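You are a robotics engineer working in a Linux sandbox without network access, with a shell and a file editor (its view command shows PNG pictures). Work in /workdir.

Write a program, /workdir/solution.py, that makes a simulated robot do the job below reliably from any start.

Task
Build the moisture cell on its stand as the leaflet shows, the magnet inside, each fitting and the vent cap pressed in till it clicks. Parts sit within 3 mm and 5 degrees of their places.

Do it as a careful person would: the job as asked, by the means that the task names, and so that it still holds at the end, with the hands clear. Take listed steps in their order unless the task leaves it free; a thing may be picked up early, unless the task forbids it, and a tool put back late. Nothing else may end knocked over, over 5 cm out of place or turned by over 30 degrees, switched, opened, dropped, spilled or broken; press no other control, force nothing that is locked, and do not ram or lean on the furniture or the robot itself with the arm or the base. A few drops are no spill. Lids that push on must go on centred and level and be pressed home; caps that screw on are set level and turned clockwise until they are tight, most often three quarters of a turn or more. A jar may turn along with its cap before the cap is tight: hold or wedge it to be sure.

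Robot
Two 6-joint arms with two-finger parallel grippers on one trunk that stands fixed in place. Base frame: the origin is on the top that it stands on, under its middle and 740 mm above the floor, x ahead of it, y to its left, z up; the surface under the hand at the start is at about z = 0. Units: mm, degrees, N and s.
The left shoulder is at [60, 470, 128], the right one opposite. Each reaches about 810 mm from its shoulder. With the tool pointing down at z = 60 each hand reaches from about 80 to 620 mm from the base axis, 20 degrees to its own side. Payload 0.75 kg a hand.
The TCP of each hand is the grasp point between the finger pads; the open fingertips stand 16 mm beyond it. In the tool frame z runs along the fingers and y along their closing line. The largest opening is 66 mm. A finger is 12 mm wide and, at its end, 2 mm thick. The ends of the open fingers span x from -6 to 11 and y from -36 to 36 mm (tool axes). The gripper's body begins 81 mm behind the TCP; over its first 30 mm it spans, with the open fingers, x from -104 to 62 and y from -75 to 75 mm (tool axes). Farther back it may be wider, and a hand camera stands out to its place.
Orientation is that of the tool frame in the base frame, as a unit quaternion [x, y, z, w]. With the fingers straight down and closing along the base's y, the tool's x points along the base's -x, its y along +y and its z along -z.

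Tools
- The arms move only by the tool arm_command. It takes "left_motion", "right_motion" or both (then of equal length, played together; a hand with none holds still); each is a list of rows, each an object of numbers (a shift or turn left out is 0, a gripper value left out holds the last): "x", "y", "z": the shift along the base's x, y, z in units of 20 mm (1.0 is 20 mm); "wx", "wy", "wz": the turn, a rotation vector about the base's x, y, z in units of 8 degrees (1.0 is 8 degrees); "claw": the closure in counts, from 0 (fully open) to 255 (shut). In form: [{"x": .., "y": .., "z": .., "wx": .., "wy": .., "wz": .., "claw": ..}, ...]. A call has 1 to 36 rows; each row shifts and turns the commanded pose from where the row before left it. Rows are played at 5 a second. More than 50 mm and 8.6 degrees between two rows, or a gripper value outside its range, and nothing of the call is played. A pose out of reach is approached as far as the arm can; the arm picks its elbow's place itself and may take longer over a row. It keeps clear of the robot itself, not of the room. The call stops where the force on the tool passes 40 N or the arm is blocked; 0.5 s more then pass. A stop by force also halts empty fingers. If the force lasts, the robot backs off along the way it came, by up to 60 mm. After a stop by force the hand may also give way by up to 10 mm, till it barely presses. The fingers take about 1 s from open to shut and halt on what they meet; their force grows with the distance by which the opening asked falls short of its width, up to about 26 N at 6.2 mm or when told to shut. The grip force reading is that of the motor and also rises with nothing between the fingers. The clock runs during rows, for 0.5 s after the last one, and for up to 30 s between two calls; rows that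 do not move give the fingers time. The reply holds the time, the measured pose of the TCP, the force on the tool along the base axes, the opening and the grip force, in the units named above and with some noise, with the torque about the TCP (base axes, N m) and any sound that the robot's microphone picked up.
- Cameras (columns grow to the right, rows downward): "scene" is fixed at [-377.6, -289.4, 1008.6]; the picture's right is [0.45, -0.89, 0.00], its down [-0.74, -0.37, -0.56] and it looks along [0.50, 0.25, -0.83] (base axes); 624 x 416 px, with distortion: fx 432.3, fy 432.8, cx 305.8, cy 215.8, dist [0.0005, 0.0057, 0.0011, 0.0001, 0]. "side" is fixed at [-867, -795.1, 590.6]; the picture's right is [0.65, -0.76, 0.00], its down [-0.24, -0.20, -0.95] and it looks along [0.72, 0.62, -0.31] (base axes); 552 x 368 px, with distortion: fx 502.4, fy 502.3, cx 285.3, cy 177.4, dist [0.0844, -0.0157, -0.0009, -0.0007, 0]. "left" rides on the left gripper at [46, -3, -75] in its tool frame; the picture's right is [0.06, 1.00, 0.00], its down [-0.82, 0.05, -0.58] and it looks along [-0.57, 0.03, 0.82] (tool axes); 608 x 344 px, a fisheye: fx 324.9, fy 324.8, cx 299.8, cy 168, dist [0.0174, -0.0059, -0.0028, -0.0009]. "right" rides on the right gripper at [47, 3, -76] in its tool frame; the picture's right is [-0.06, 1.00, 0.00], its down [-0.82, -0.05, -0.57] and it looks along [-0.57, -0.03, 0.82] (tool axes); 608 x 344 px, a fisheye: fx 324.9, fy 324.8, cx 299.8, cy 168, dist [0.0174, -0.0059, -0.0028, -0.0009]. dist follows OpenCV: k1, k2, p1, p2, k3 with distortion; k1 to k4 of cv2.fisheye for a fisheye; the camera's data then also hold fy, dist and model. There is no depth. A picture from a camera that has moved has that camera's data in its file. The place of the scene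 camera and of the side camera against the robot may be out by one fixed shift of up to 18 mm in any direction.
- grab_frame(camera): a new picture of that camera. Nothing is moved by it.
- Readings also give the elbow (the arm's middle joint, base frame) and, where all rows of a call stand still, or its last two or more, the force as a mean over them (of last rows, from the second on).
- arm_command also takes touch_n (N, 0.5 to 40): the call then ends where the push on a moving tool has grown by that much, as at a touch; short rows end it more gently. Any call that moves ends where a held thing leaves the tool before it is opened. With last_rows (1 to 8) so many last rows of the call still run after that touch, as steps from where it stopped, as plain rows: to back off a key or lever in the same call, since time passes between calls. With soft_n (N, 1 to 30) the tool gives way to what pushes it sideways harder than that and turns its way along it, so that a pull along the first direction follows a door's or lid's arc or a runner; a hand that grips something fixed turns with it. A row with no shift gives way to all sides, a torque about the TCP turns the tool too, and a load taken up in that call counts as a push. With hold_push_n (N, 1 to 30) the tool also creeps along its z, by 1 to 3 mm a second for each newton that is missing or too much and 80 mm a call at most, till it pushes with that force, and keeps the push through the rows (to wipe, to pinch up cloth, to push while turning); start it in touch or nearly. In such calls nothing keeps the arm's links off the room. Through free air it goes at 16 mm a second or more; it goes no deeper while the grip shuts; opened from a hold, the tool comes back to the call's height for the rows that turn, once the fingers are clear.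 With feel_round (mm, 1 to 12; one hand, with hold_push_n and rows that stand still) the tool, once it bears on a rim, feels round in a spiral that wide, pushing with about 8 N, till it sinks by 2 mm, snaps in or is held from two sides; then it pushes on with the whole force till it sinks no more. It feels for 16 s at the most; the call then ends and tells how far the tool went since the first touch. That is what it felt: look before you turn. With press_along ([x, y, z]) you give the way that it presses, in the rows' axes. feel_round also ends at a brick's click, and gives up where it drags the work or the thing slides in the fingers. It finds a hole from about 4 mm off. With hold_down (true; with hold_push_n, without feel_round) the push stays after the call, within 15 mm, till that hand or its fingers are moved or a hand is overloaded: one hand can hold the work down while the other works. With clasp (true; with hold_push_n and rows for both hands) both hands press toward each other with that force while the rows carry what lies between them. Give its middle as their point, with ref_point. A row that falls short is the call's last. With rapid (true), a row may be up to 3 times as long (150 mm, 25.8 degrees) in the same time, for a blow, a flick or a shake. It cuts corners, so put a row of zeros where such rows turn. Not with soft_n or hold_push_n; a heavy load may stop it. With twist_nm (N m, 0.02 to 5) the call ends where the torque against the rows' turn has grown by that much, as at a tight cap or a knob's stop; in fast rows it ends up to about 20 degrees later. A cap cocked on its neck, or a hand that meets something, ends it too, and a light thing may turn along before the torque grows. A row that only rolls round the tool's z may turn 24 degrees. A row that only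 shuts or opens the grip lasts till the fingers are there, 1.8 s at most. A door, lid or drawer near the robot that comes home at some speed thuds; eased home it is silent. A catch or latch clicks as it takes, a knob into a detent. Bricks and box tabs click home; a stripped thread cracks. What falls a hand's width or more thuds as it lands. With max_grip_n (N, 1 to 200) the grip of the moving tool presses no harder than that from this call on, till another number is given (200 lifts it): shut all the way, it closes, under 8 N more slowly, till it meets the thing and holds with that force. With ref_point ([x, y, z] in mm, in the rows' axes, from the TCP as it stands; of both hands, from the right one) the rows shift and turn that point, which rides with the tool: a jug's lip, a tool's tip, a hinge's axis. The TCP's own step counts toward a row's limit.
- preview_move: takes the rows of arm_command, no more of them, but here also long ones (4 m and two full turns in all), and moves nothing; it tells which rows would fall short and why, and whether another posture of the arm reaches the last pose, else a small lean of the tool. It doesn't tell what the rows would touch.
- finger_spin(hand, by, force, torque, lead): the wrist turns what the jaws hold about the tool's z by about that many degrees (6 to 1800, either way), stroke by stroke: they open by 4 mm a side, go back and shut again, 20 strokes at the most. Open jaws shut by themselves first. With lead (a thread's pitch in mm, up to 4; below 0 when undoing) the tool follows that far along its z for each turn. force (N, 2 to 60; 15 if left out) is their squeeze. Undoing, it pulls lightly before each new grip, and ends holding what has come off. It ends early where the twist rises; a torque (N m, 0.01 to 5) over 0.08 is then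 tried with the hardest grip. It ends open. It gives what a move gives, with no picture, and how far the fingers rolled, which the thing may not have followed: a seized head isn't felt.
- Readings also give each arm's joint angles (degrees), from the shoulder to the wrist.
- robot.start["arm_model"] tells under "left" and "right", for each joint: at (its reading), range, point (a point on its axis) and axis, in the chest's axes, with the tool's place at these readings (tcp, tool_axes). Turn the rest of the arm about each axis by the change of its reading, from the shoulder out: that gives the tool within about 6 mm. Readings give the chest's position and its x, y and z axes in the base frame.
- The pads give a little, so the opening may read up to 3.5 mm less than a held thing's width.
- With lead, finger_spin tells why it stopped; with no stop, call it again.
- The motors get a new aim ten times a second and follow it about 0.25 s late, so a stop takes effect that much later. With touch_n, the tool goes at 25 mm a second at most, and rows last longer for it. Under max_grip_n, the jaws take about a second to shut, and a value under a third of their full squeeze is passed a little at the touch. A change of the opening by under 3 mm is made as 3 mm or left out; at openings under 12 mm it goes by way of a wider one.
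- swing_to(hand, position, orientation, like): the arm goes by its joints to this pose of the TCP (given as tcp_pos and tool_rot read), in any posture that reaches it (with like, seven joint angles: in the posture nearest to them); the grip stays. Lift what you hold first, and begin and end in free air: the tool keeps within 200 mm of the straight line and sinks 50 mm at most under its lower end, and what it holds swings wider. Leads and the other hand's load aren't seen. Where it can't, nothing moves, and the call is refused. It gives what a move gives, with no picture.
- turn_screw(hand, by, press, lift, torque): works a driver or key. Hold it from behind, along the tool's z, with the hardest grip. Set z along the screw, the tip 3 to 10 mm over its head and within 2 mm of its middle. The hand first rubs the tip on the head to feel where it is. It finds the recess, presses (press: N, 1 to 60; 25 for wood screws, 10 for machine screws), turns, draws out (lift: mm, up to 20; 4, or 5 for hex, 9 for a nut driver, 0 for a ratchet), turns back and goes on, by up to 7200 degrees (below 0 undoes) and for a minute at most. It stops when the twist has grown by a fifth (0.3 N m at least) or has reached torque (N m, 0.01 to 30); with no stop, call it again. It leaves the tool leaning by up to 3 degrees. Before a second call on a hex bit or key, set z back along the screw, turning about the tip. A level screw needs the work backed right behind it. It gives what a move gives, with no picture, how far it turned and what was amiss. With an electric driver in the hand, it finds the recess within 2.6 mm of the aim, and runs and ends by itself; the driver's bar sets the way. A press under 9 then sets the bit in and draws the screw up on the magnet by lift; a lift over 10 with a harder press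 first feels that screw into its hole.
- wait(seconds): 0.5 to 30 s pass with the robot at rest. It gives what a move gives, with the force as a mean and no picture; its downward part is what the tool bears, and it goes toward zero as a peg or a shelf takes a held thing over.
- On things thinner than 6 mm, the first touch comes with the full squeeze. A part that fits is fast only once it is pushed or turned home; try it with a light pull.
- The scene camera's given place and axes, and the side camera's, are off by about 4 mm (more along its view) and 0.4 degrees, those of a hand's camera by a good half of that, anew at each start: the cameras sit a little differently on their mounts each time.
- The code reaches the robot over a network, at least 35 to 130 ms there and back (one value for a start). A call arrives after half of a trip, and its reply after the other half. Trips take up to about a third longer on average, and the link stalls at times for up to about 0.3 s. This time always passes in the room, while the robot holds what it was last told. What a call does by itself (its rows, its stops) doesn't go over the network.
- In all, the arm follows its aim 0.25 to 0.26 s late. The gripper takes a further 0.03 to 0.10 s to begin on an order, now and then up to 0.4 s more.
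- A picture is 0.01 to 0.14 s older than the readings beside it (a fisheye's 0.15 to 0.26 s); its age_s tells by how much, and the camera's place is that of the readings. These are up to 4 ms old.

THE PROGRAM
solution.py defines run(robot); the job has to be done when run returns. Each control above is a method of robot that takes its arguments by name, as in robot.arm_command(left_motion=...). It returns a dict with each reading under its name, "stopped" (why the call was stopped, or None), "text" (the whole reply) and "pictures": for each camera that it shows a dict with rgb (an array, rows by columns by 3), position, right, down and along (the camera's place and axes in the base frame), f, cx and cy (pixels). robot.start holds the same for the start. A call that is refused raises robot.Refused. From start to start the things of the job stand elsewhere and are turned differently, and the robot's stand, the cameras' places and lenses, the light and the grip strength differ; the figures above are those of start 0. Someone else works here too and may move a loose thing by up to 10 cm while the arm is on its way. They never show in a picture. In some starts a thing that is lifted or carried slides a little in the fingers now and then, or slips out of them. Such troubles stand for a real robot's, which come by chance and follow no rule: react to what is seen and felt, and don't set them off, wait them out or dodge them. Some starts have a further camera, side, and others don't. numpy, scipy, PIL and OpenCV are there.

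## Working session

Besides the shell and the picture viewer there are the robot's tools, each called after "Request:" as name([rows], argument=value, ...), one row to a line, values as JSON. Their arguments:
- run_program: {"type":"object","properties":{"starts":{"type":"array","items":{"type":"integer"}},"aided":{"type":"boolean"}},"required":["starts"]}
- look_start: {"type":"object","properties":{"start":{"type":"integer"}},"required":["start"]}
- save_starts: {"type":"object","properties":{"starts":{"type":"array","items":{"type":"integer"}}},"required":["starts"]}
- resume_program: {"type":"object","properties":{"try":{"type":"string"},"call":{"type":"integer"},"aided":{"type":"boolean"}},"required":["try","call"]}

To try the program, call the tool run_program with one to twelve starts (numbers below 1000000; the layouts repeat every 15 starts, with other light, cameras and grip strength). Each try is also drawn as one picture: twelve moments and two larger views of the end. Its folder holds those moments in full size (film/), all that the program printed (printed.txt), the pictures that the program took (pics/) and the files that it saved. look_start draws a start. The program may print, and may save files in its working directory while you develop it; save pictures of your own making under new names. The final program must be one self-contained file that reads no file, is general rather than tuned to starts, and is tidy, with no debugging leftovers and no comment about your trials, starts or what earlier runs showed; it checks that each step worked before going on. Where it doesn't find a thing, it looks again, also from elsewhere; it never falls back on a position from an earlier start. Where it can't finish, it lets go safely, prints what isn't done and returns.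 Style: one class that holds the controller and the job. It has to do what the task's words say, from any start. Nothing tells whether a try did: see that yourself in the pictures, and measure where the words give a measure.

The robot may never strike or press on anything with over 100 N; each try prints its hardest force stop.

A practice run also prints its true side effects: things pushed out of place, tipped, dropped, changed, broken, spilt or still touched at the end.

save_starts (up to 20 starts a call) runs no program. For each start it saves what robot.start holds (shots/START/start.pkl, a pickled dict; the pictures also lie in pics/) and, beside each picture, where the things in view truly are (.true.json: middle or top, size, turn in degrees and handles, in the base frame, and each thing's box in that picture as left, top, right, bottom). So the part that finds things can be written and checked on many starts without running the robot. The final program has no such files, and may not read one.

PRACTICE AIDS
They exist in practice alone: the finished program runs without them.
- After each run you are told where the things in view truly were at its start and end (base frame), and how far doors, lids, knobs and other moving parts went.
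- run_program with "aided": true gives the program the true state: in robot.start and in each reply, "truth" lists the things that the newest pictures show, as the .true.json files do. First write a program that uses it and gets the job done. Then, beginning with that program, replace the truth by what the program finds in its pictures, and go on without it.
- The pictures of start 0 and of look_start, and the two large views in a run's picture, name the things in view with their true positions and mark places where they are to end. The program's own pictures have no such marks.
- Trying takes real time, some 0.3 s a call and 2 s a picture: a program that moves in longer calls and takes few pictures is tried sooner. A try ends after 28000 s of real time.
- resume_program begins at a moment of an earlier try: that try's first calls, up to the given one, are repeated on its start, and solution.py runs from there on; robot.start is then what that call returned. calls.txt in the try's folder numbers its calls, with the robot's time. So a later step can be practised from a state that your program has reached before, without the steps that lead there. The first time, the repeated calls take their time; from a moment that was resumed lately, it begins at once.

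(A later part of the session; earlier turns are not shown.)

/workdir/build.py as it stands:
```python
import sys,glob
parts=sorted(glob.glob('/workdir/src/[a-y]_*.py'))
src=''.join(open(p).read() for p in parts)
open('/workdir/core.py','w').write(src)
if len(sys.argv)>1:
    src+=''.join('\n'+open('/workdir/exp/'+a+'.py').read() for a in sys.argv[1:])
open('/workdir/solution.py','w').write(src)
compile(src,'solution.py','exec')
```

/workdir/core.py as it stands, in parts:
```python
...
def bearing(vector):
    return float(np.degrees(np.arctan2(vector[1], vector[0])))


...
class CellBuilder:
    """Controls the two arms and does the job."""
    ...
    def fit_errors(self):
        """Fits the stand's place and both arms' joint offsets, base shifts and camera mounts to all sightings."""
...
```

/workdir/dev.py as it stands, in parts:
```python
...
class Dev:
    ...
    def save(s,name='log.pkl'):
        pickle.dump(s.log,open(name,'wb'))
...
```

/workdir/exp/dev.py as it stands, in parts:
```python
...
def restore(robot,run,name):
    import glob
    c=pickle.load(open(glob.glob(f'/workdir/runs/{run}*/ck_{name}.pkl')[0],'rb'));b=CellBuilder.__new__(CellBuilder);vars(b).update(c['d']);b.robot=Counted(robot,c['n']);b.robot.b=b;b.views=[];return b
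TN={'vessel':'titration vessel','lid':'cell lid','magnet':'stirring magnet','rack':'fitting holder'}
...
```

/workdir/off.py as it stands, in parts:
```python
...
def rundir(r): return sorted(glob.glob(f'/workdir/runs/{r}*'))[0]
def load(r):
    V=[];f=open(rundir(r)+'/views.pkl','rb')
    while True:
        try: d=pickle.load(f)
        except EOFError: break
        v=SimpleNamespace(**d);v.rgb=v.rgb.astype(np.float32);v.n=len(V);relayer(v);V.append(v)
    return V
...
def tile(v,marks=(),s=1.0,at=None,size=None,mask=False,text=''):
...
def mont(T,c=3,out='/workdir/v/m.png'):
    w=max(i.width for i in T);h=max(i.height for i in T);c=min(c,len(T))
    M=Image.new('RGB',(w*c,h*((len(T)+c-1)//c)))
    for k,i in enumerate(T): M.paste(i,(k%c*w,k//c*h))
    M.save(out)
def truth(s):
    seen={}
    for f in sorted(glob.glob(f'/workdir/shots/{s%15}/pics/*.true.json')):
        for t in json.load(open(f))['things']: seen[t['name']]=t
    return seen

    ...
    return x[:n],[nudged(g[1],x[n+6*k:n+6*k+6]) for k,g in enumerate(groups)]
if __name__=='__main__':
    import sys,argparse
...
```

View /workdir/v/m.png

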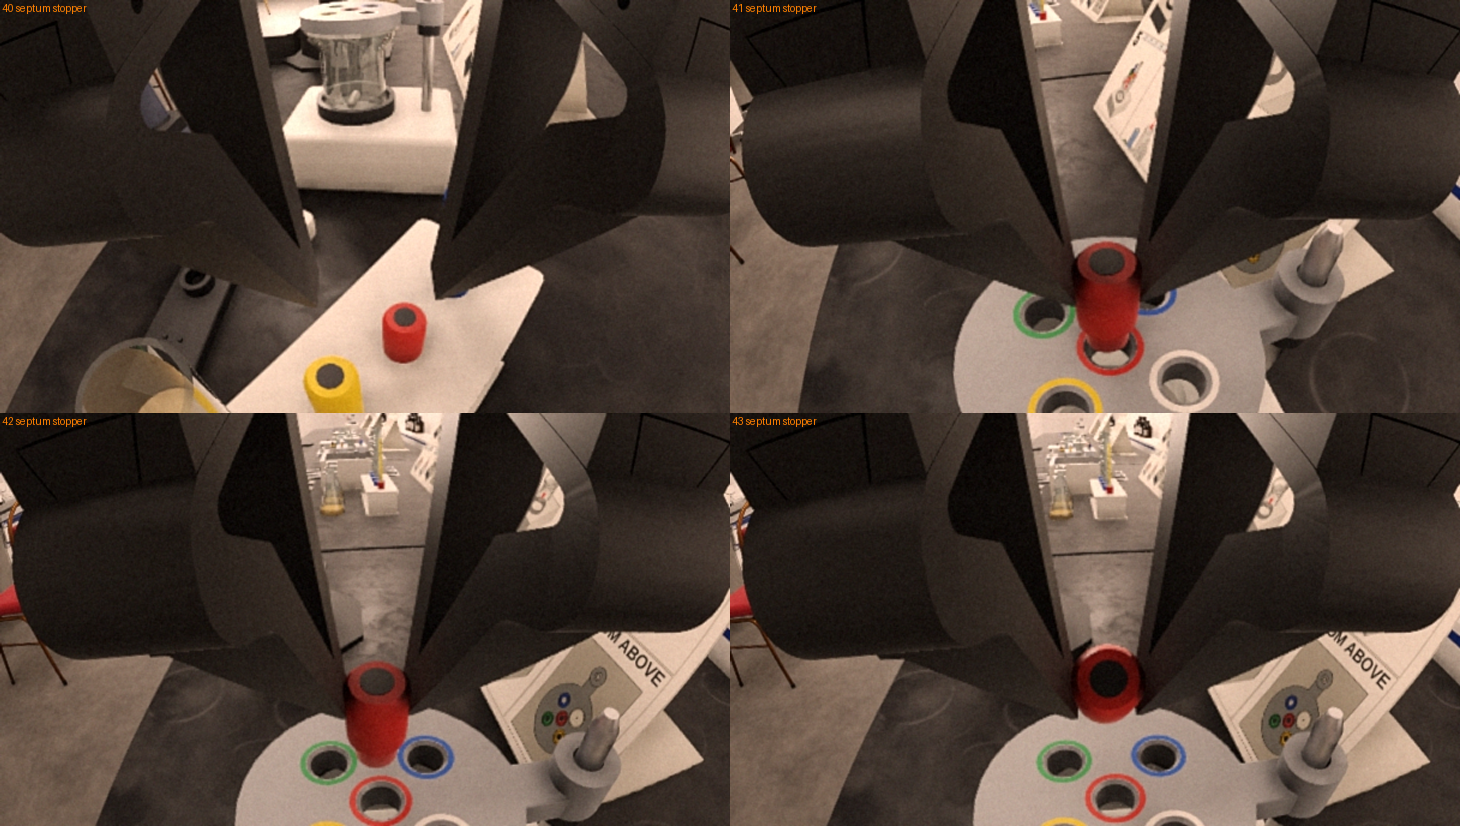

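```bash
cd /workdir && python3 - <<'E'
from off import *
for s in range(15):
    t=truth(s)
    print(s,' | '.join(f"{k[:9]} {v['centre']} y{v.get('yaw')}" for k,v in t.items() if k in('stirring magnet','vent cap','fitting holder','titration vessel','cell lid') or 'small' in k or 'leaf' in k))
print(list(truth(0)))
V=load('021_start5');mont([tile(V[i],s=1.0) for i in (30,31,32,33)],2)
E
```

```text
0 titration [25.0, 120.0, 43.0] y48.0 | cell lid [127.0, 314.0, 14.0] y144.0 | stirring  [-3.0, -227.0, 4.0] y-98.0 | vent cap [247.0, -190.0, 12.0] y150.0 | fitting h [177.0, -214.0, 46.0] y-89.0 | leaflet [473.0, 182.0, 133.0] y-102.0 | small par [60.0, -225.0, 11.0] y-90.0
1 titration [162.0, 133.0, 43.0] y-59.0 | cell lid [39.0, 287.0, 14.0] y179.0 | stirring  [-3.0, -192.0, 4.0] y91.0 | vent cap [246.0, -259.0, 12.0] y63.0 | fitting h [163.0, -231.0, 46.0] y-98.0 | leaflet [451.0, 220.0, 133.0] y-70.0 | small par [60.0, -225.0, 11.0] y-90.0
2 titration [127.0, 130.0, 43.0] y-23.0 | cell lid [121.0, 284.0, 14.0] y-100.0 | stirring  [18.0, -260.0, 16.0] y-174.0 | vent cap [92.0, -145.0, 12.0] y-86.0 | fitting h [186.0, -314.0, 46.0] y-59.0 | leaflet [405.0, 223.0, 133.0] y-83.0 | small par [33.0, -260.0, 11.0] y-59.0
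3 titration [215.0, 139.0, 43.0] y-148.0 | cell lid [88.0, 263.0, 14.0] y-171.0 | stirring  [141.0, -131.0, 4.0] y-152.0 | vent cap [255.0, -379.0, 12.0] y-142.0 | fitting h [184.0, -285.0, 46.0] y-90.0 | leaflet [438.0, 256.0, 133.0] y-102.0 | small par [60.0, -225.0, 11.0] y-90.0
4 titration [182.0, 51.0, 43.0] y-141.0 | cell lid [56.0, 131.0, 14.0] y-3.0 | stirring  [127.0, -215.0, 4.0] y-37.0 | vent cap [61.0, -158.0, 12.0] y-132.0 | fitting h [258.0, -341.0, 46.0] y-111.0 | leaflet [410.0, 145.0, 133.0] y-87.0 | small par [-1.0, -196.0, 11.0] y-116.0
5 titration [21.0, 297.0, 43.0] y-169.0 | cell lid [258.0, 297.0, 14.0] y-42.0 | stirring  [163.0, -325.0, 4.0] y131.0 | vent cap [37.0, -228.0, 12.0] y179.0 | leaflet [500.0, 303.0, 133.0] y-92.0 | fitting h [231.0, -126.0, 46.0] y-119.0
6 titration [148.0, 192.0, 43.0] y121.0 | cell lid [6.0, 208.0, 14.0] y-90.0 | stirring  [88.0, -323.0, 4.0] y68.0 | vent cap [20.0, -135.0, 12.0] y-36.0 | leaflet [357.0, 359.0, 133.0] y-101.0 | fitting h [278.0, -200.0, 46.0] y-56.0 | small par [77.0, -280.0, 11.0] y-119.0
7 titration [20.0, 243.0, 43.0] y-99.0 | cell lid [244.0, 306.0, 14.0] y-61.0 | stirring  [11.0, -225.0, 4.0] y-99.0 | vent cap [265.0, -238.0, 12.0] y127.0 | leaflet [459.0, 374.0, 133.0] y-96.0 | fitting h [196.0, -93.0, 46.0] y-122.0 | small par [60.0, -125.0, 11.0] y-90.0
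8 titration [133.0, 314.0, 43.0] y20.0 | cell lid [9.0, 169.0, 14.0] y-164.0 | stirring  [234.0, -3.0, 4.0] y-56.0 | vent cap [124.0, -22.0, 12.0] y-155.0 | fitting h [196.0, -199.0, 46.0] y-121.0 | leaflet [369.0, 376.0, 133.0] y-87.0 | small par [60.0, -125.0, 11.0] y-90.0
9 titration [187.0, 239.0, 43.0] y-62.0 | cell lid [8.0, 252.0, 14.0] y-168.0 | stirring  [190.0, -88.0, 4.0] y-72.0 | vent cap [1.0, -168.0, 12.0] y-42.0 | leaflet [399.0, 366.0, 133.0] y-81.0 | fitting h [281.0, -196.0, 46.0] y-93.0 | small par [60.0, -125.0, 11.0] y-90.0
10 titration [206.0, 239.0, 43.0] y-3.0 | cell lid [59.0, 262.0, 14.0] y3.0 | stirring  [2.0, -328.0, 4.0] y-16.0 | vent cap [270.0, -96.0, 12.0] y118.0 | leaflet [420.0, 293.0, 133.0] y-102.0 | fitting h [141.0, -144.0, 46.0] y-93.0 | small par [60.0, -125.0, 11.0] y-90.0
11 titration [157.0, 168.0, 43.0] y-180.0 | cell lid [191.0, 340.0, 14.0] y-5.0 | stirring  [227.0, -125.0, 4.0] y-10.0 | vent cap [234.0, -86.0, 12.0] y-71.0 | fitting h [269.0, -297.0, 46.0] y-114.0 | leaflet [414.0, 169.0, 133.0] y-81.0
12 titration [220.0, 287.0, 43.0] y105.0 | cell lid [18.0, 287.0, 14.0] y-97.0 | stirring  [122.0, -171.0, 4.0] y-111.0 | vent cap [56.0, -242.0, 12.0] y92.0 | fitting h [260.0, -198.0, 46.0] y-51.0 | leaflet [446.0, 258.0, 133.0] y-107.0 | small par [60.0, -125.0, 11.0] y-90.0
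13 titration [196.0, 165.0, 43.0] y122.0 | cell lid [114.0, 313.0, 14.0] y-90.0 | stirring  [38.0, -115.0, 4.0] y-1.0 | vent cap [187.0, -81.0, 12.0] y108.0 | fitting h [249.0, -295.0, 46.0] y-103.0 | leaflet [421.0, 201.0, 133.0] y-104.0
14 titration [21.0, 241.0, 43.0] y-177.0 | cell lid [228.0, 442.0, 14.0] y-6.0 | stirring  [390.0, -85.0, 4.0] y-42.0 | vent cap [138.0, 192.0, 12.0] y-141.0 | fitting h [185.0, -138.0, 46.0] y-101.0 | leaflet [449.0, 393.0, 133.0] y-97.0 | small par [60.0, -125.0, 11.0] y-90.0
['titration vessel', 'cell lid', 'stirring magnet', 'septum stopper', 'dosing tip', 'drain tip', 'platinum electrode', 'drying tube', 'vent cap', 'fitting holder', 'bottle cap', 'leaflet', 'reagent bottle', 'small parts holder']
```

View /workdir/v/m.png

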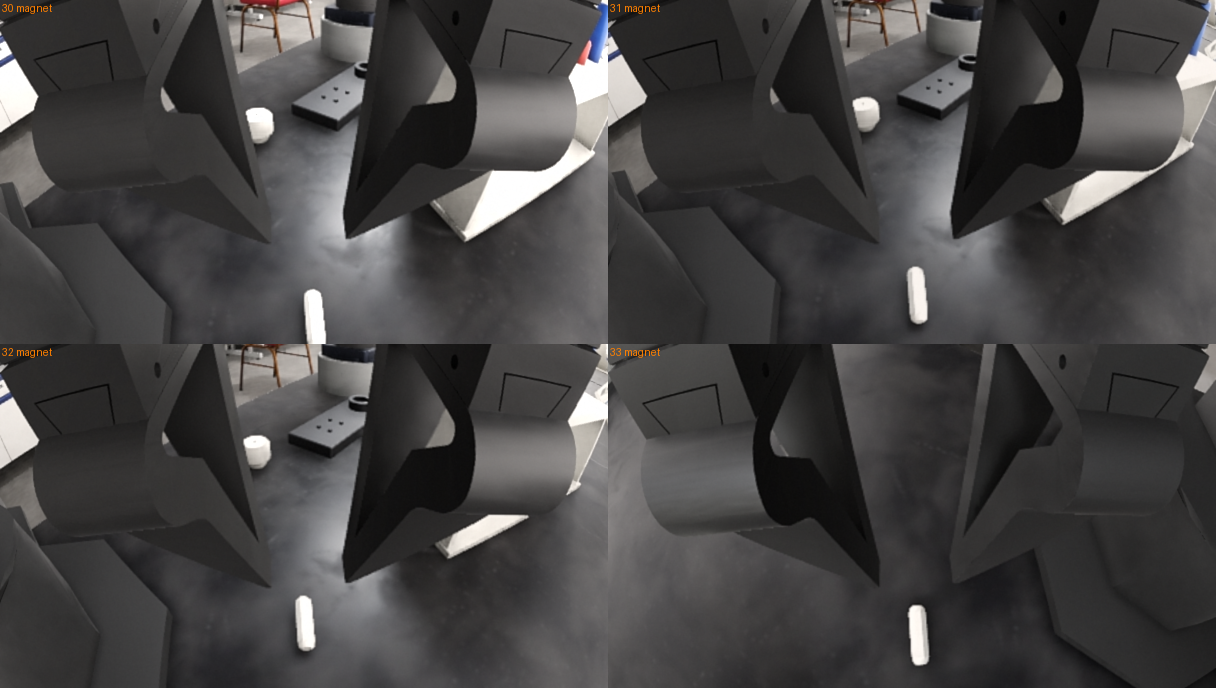

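```bash
cd /workdir && python3 - <<'E'
from off import *
for s in range(15):
    t=truth(s)
    print(s,' | '.join(f"{k} {v['centre']} {v.get('size')}" for k,v in t.items() if k not in('stirring magnet','vent cap','fitting holder','titration vessel','cell lid','septum stopper', 'dosing tip', 'drain tip', 'platinum electrode', 'drying tube','leaflet','small parts holder')))
V=load('021_start9');mont([tile(V[i],s=.66) for i in range(10,27)],4)
E
```

```text
0 bottle cap [734.0, 412.0, 197.0] [29.0, 29.0, 27.0] | reagent bottle [734.0, 412.0, 139.0] [68.0, 68.0, 137.0]
1 bottle cap [725.0, 507.0, 227.0] [34.0, 34.0, 27.0]
2 bottle cap [725.0, 507.0, 227.0] [34.0, 34.0, 27.0]
3 bottle cap [725.0, 507.0, 227.0] [34.0, 34.0, 27.0]
4 bath thermometer [240.0, 805.0, 101.0] [18.0, 18.0, 181.0] | bottle cap [725.0, 407.0, 227.0] [34.0, 34.0, 27.0]
5 bottle cap [725.0, 607.0, 227.0] [34.0, 34.0, 27.0] | reagent bottle [725.0, 607.0, 154.0] [80.0, 80.0, 167.0]
6 bottle cap [725.0, 507.0, 227.0] [34.0, 34.0, 27.0]
7 bottle cap [725.0, 607.0, 227.0] [34.0, 34.0, 27.0] | reagent bottle [725.0, 607.0, 154.0] [80.0, 80.0, 167.0]
8 
9 bottle cap [725.0, 607.0, 227.0] [34.0, 34.0, 27.0] | reagent bottle [725.0, 607.0, 154.0] [80.0, 80.0, 167.0]
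10 bottle cap [725.0, 607.0, 227.0] [34.0, 34.0, 27.0] | reagent bottle [725.0, 607.0, 154.0] [80.0, 80.0, 167.0]
11 bottle cap [734.0, 412.0, 197.0] [29.0, 29.0, 27.0] | reagent bottle [734.0, 412.0, 139.0] [68.0, 68.0, 137.0]
12 
13 bottle cap [734.0, 749.0, 227.0] [34.0, 34.0, 27.0] | reagent bottle [734.0, 412.0, 139.0] [68.0, 68.0, 137.0]
14 
```

View /workdir/v/m.png

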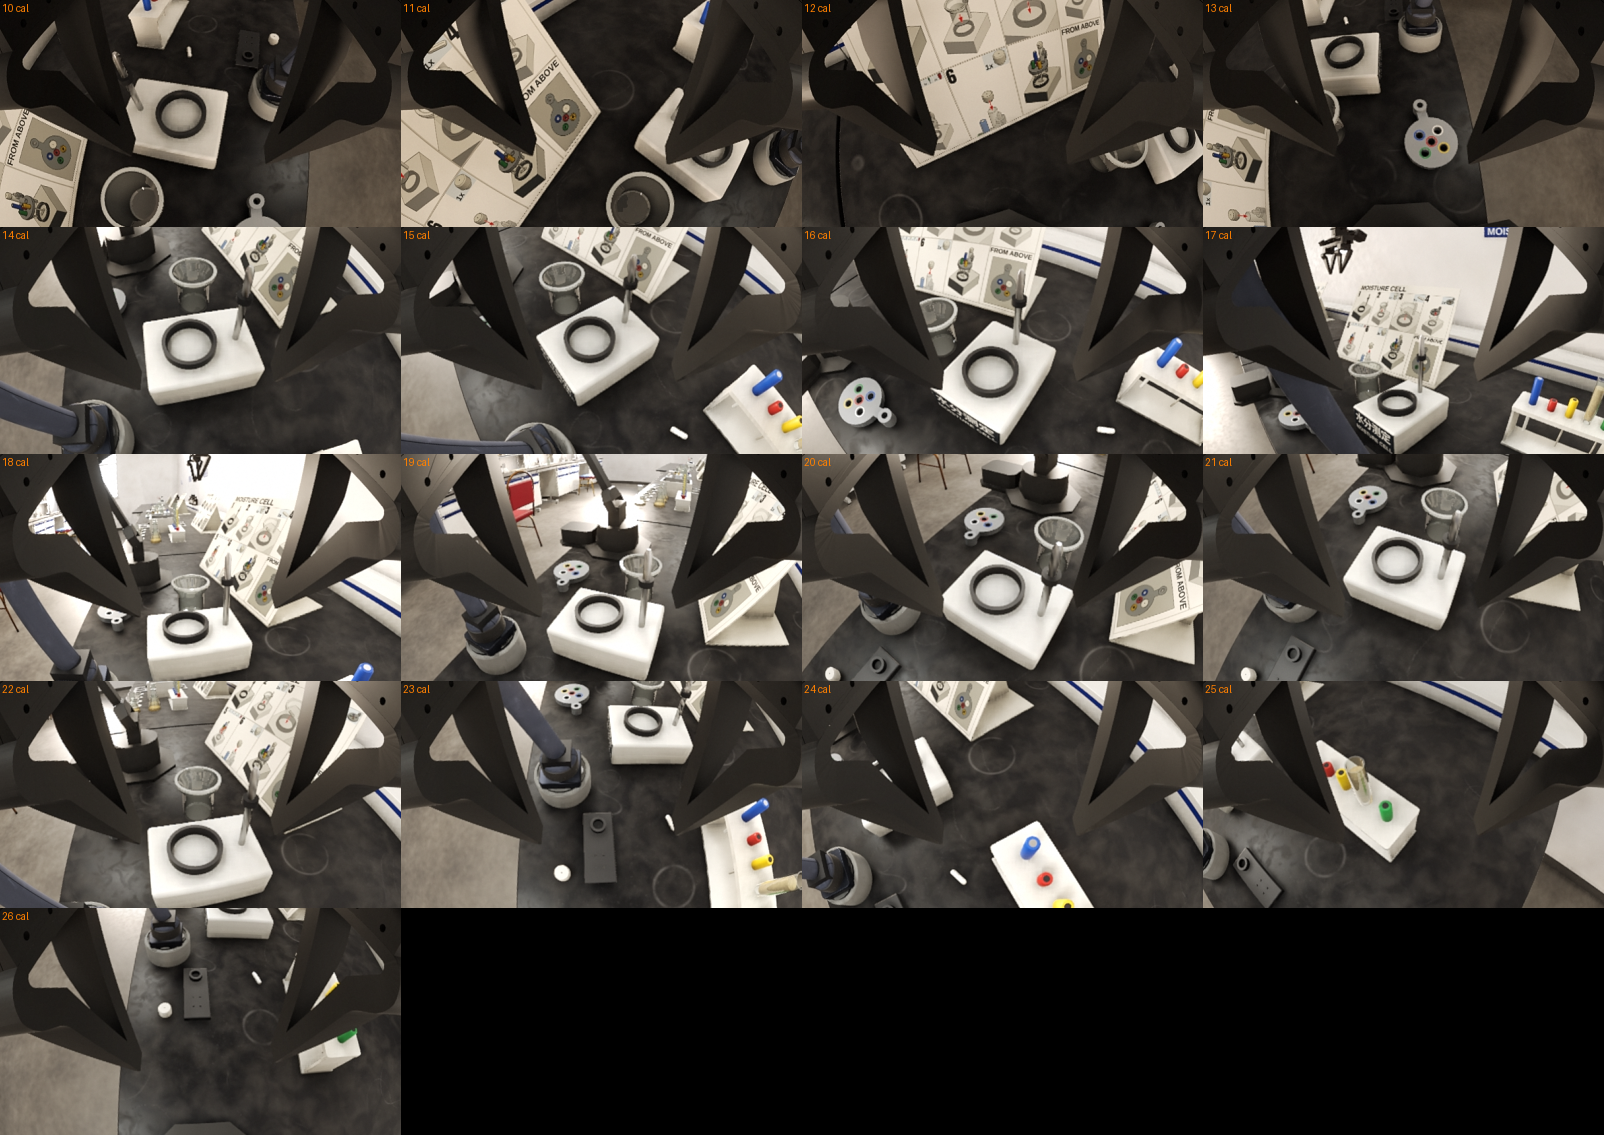

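```bash
cd /workdir && cat > m_cal4.py <<'E'
from off import *
import sys,time
def ck(r,name='survey'):
    c=pickle.load(open(rundir(r)+f'/ck_{name}.pkl','rb'));b=CellBuilder.__new__(CellBuilder);vars(b).update(c['d']);return b
def show(b):
    r=b.dev_res[30:30+6*sum(len(a.sightings) for a in b.arms.values())].reshape(-1,6)*np.repeat((.4,.2),3)
    for a in b.arms.values(): print('   ',a.side,a.offsets,a.shift,a.mount)
    print('   stand',b.things['stand'][:2,3],round(bearing(b.things['stand'][:3,0]),2),'rms',10*np.sqrt((r**2).mean(0)));return r
if __name__=='__main__':
  for s in (2,3,5,7,8,9):
    b=ck(f'021_start{s}');print(s);show(b)
    t=time.time()
    for k in range(12): b.fit_errors()
    r=show(b);print(time.time()-t)
    if s==9: print(r)
E
python3 build.py dev full; python3 m_cal4.py
```

```text
2
    left [-0.5  0.4 -0.1  1.5  1.6 -2.5] [-0.0  0.1 -0.1] [ 0.9  0.7 -3.7 -0.0  0.2  0.1]
    right [ 0.3  0.2  0.1 -0.2  0.7  2.8] [ 0.0 -0.1  0.2] [-1.7  1.5 -2.9  0.1 -0.1  0.0]
   stand [ 149.9    0.7] 0.08 rms [ 4.1  2.5  4.4  1.7  8.1  1.3]
    left [-0.5  0.4 -0.1  1.5  1.6 -2.5] [-0.0  0.1 -0.1] [ 0.9  0.7 -3.7 -0.0  0.2  0.1]
    right [ 0.3  0.2  0.1 -0.2  0.7  2.8] [ 0.0 -0.1  0.2] [-1.7  1.5 -2.9  0.1 -0.1  0.0]
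   stand [ 149.9    0.7] 0.08 rms [ 4.1  2.5  4.4  1.7  8.1  1.3]
2.6740975379943848
3
    left [ 1.2 -0.1  0.3 -2.6  1.2 -1.3] [ 0.4  2.6  1.6] [ 1.5 -0.2 -2.5 -0.0  0.1  0.0]
    right [ 0.8 -0.3 -0.0 -0.1 -1.6  0.3] [-0.4 -2.6  0.2] [-1.5  1.1 -0.9  0.1  0.2  0.2]
   stand [153.2  -0.3] 0.49 rms [ 2.3  3.1  5.2  1.5  1.9  1.1]
    left [ 1.2 -0.1  0.3 -2.6  1.2 -1.3] [ 0.4  2.6  1.6] [ 1.5 -0.2 -2.5 -0.0  0.1  0.0]
    right [ 0.8 -0.3 -0.0 -0.1 -1.6  0.3] [-0.4 -2.6  0.2] [-1.5  1.1 -0.9  0.1  0.2  0.2]
   stand [153.2  -0.3] 0.49 rms [ 2.3  3.1  5.2  1.5  1.9  1.1]
2.0747969150543213
5
    left [-0.4 -0.1 -0.8 -0.5  0.1 -0.8] [ 0.3  1.1 -3.4] [-0.0  1.7  0.0 -0.4  0.1  0.1]
    right [ 1.9  0.2 -0.5 -3.9 -1.1 -1.3] [-0.3 -1.1 -0.9] [-0.6  1.8 -6.9  0.2  0.3  0.2]
   stand [ 154.7   98.1] 0.11 rms [ 3.3  4.3  7.5  2.0  3.3  1.4]
    left [-0.4 -0.1 -0.8 -0.5  0.1 -0.8] [ 0.3  1.1 -3.4] [-0.0  1.7  0.0 -0.4  0.1  0.1]
    right [ 1.9  0.2 -0.5 -3.9 -1.1 -1.3] [-0.3 -1.1 -0.9] [-0.6  1.8 -6.9  0.2  0.3  0.2]
   stand [ 154.7   98.1] 0.11 rms [ 3.3  4.3  7.5  2.0  3.3  1.4]
2.9169952869415283
7
    left [ 0.0  0.1 -0.4  0.7  0.6 -0.1] [ 0.3  0.8 -1.7] [ 0.0  0.9 -1.4  0.0  0.2  0.1]
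    right [ 1.4  0.2 -0.1 -1.5 -2.9  0.0] [-0.3 -0.8  0.3] [-0.3  0.9 -0.5  0.2  0.0  0.0]
   stand [ 156.2  101.0] 0.53 rms [ 3.9  3.2  4.4  1.5  6.4  1.6]
    left [ 0.0  0.1 -0.4  0.7  0.6 -0.1] [ 0.3  0.8 -1.7] [ 0.0  0.9 -1.4  0.0  0.2  0.1]
    right [ 1.4  0.2 -0.1 -1.5 -2.9  0.0] [-0.3 -0.8  0.3] [-0.3  0.9 -0.5  0.2  0.0  0.0]
   stand [ 156.2  101.0] 0.53 rms [ 3.9  3.2  4.4  1.5  6.4  1.6]
2.134042978286743
8
    left [ 0.3 -0.0 -0.0  1.6 -0.1 -2.2] [-1.3  1.1 -0.7] [-0.9  1.1 -0.0  0.0  0.1  0.1]
    right [ 0.9  0.0 -0.0  1.4 -1.6 -2.1] [11.2 -1.8 -0.4] [ 2.2  2.9  2.8 -0.0 -0.1 -0.1]
   stand [ 158.1  102.7] 0.95 rms [ 2.8  3.1  3.7  1.5  2.8  1.3]
    left [-0.2 -0.0 -0.0  1.6 -0.1 -2.2] [-0.0  1.3 -0.7] [-0.9  1.1 -0.0  0.0  0.1  0.1]
    right [ 0.1  0.0  0.2  1.4 -1.9 -2.4] [ 0.0 -1.3  1.3] [ 1.4  2.6  3.2 -0.0 -0.0 -0.0]
   stand [ 155.9  101.9] 0.37 rms [ 2.6  3.0  3.6  1.6  2.6  1.3]
2.722916603088379
9
    left [ 0.0 -0.2 -0.4 -3.3  0.3 -2.4] [ 0.0  0.0 -0.4] [-1.7  0.7 -3.8 -0.2 -0.2 -0.1]
    right [ 0.7 -0.0  0.0 -0.7  0.2 -0.2] [ 8.1 -7.0  0.3] [ 0.3 -0.2 -0.8  0.0 -0.0 -0.1]
   stand [ 148.3   92.4] -0.65 rms [ 77.0  32.5  20.7   4.3   6.7   1.5]
    left [ 0.0 -0.2 -0.4 -3.3  0.3 -2.4] [ 0.0  0.0 -0.4] [-1.7  0.7 -3.8 -0.2 -0.2 -0.1]
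    right [ 0.7 -0.0  0.0 -0.7  0.2 -0.2] [ 8.1 -7.0  0.3] [ 0.3 -0.2 -0.8  0.0 -0.0 -0.1]
   stand [ 148.3   92.4] -0.65 rms [ 77.0  32.5  20.7   4.3   6.7   1.5]
1.3871984481811523
[[ 0.1 -0.4  0.0  0.1 -0.0 -0.0]
 [ 0.0 -0.0  0.1  0.1 -0.1  0.0]
 [-0.3  0.1 -0.0  0.2 -0.2 -0.0]
 [ 0.1  0.2  1.0  0.3 -0.3  0.1]
 [-0.0  0.2 -0.4  0.2 -0.1  0.1]
 [-0.3 -0.3 -0.7 -0.1  0.1  0.1]
 [ 0.0  0.2 -0.2  0.1 -0.3 -0.1]
 [ 0.7  0.2  0.2 -0.1 -0.1  0.0]
 [-0.2 -0.4  0.1 -0.0  0.0 -0.1]
 [11.2  3.1 -0.1  0.8  0.8 -0.1]
 [10.8  0.5 -1.1  0.5  0.7 -0.3]
 [ 9.6 -0.2 -1.6  0.5  0.9 -0.1]
 [12.6  0.6 -7.3 -0.0  1.4 -0.3]
 [11.8  4.8  2.0  0.5  1.4 -0.1]
 [11.0  7.6  3.1  0.5  0.7 -0.4]
 [ 9.9  6.6  1.6  0.7  0.4 -0.1]
 [10.8  6.3  1.3  0.8  0.5 -0.0]
 [ 9.8  4.0  0.5  0.6  1.1 -0.1]]
```

```bash
cd /workdir && grep -h "T MOVED" runs/0[0-2]*/dev.txt | grep -v "septum" | cut -c1-200 | head -20; for s in 2 3 5 7; do echo == $s; grep -h "true-believed" runs/021_start$s/dev.txt | cut -c8-200; done; grep -h "stopped'" runs/021*/dev.txt; for s in 2 3 5 7 8 9; do tail -8 runs/021_start$s/printed.txt | cut -c1-300; done
```

```text
      T MOVED 489 arm_command vent cap [ 172.0   81.0  248.0] -> [ 171.0   84.0  248.0] tilt 0 yaw 4.0
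== 2
 93 vessel true-believed [ 5.2 -3.6  1.1] tilt 1 bel 0.06
 135 magnet true-believed [ 5.6 -1.7  1.5] tilt 1 bel 0.18
 160 lid true-believed [ 4.8 -2.1  0.2] tilt 0 bel 0.26
 170 lid true-believed [ 4.5 -0.8 -1.0] tilt 0 bel 0.22
 198 septum stopper true-believed [ 6.2 -0.9 -0.0] tilt 2 bel 0.49
 242 dosing tip true-believed [ 5.8 -0.2 -0.9] tilt 0 bel 0.26
 257 dosing tip true-believed [ 5.9 -0.1 -0.2] tilt 0 bel 0.19
 272 dosing tip true-believed [ 6.4 -0.3 -0.4] tilt 1 bel 0.4
 316 drain tip true-believed [ 4.7 -0.1 -0.7] tilt 0 bel 0.2
 326 drain tip true-believed [ 5.5 -0.0 -1.0] tilt 1 bel 0.5
 370 platinum electrode true-believed [ 5.3  0.6  1.4] tilt 1 bel 0.21
 383 platinum electrode true-believed [ 5.8  0.1  1.7] tilt 0 bel 0.1
 425 drying tube true-believed [ 5.6  0.5 -1.0] tilt 1 bel 0.4
 476 vent cap true-believed [ 5.3 -0.9  0.3] tilt 0 bel 0.26
== 3
 74 vessel true-believed [ 1.6 -1.1 -0.8] tilt 1 bel 0.38
 106 magnet true-believed [ 1.5  1.3 -0.0] tilt 1 bel 0.6
 136 lid true-believed [ 1.3  0.9 -0.2] tilt 1 bel 0.7
 148 lid true-believed [ 1.9 -0.1 -0.6] tilt 0 bel 0.12
 178 septum stopper true-believed [ 2.1  0.4  1.8] tilt 1 bel 0.4
 216 dosing tip true-believed [ 4.9 -1.2  1.8] tilt 1 bel 0.41
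 226 dosing tip true-believed [ 4.8 -0.3  1.4] tilt 1 bel 0.21
 240 dosing tip true-believed [ 4.4 -0.2  1.7] tilt 0 bel 0.17
 255 dosing tip true-believed [ 4.4 -0.2  1.8] tilt 0 bel 0.12
 301 drain tip true-believed [ 1.5  0.4  1.1] tilt 1 bel 0.5
 310 drain tip true-believed [ 1.0  0.2  1.0] tilt 0 bel 0.18
 351 platinum electrode true-believed [ 2.0 -0.1  1.0] tilt 1 bel 0.49
 364 platinum electrode true-believed [ 2.2 -0.0  1.2] tilt 1 bel 0.27
 380 platinum electrode true-believed [ 2.5  0.3  1.1] tilt 0 bel 0.15
 421 drying tube true-believed [ 2.6  1.5  1.7] tilt 1 bel 0.12
== 5
 70 vessel true-believed [ 0.3  1.5 -0.9] tilt 1 bel 0.27
== 7
 69 vessel true-believed [-1.8 -2.0 -0.6] tilt 1 bel 0.13
 97 magnet true-believed [-0.2 -0.2 -0.6] tilt 1 bel 0.41
 124 lid true-believed [-1.4 -1.0 -0.2] tilt 0 bel 0.09
 140 lid true-believed [-1.2 -1.5 -1.4] tilt 0 bel 0.33
 178 septum stopper true-believed [-0.5 -0.8 -0.0] tilt 0 bel 0.05
 221 dosing tip true-believed [ 0.5 -2.4 -0.0] tilt 0 bel 0.42
 235 dosing tip true-believed [ 0.4 -2.0  0.2] tilt 0 bel 0.21
 286 drain tip true-believed [-0.8 -2.4  0.9] tilt 1 bel 0.97
 297 drain tip true-believed [-0.8 -1.3  0.2] tilt 0 bel 0.21
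 343 platinum electrode true-believed [-1.0 -1.4 -0.7] tilt 1 bel 0.6
 359 platinum electrode true-believed [-0.4 -1.1  0.0] tilt 1 bel 0.1
 398 drying tube true-believed [-1.6 -0.6  0.3] tilt 0 bel 0.14
 458 vent cap true-believed [-1.3 -2.0  0.7] tilt 1 bel 0.84
not done: []
not done: ['vent cap']
not done: ['magnet', 'lid', 'septum stopper', 'dosing tip', 'drain tip', 'platinum electrode', 'drying tube', 'vent cap']
not done: []
not done: ['septum stopper', 'dosing tip', 'drain tip', 'platinum electrode', 'drying tube', 'vent cap']
not done: ['septum stopper', 'dosing tip', 'drain tip', 'platinum electrode', 'drying tube', 'vent cap']
```

```bash
cd /workdir && python3 - <<'E'
from off import *
V=load('021_start4');W=load('021_start6');mont([tile(V[i],s=.66) for i in (0,1,5,6,9,10,11,12,13,17,18,19)]+[tile(W[i],s=.66) for i in (0,1,5,6,9,10,11,12,13,17,18,19)],4)
E
```

```text
(no output)
```

View /workdir/v/m.png

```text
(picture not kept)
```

```bash
cd /workdir && python3 - <<'E'
from PIL import Image
T=[Image.open(f'shots/{s}/pics/000_scene.png') for s in (4,6,8,14,3,11)]
M=Image.new('RGB',(624*3,416*2))
for k,i in enumerate(T): M.paste(i,(k%3*624,k//3*416))
M.save('v/n.png')
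E
ls shots/4/pics
```

```text
000_left.json
000_left.png
000_left.true.json
000_right.json
000_right.png
000_right.true.json
000_scene.json
000_scene.png
000_scene.true.json
000_side.json
000_side.png
000_side.true.json
```

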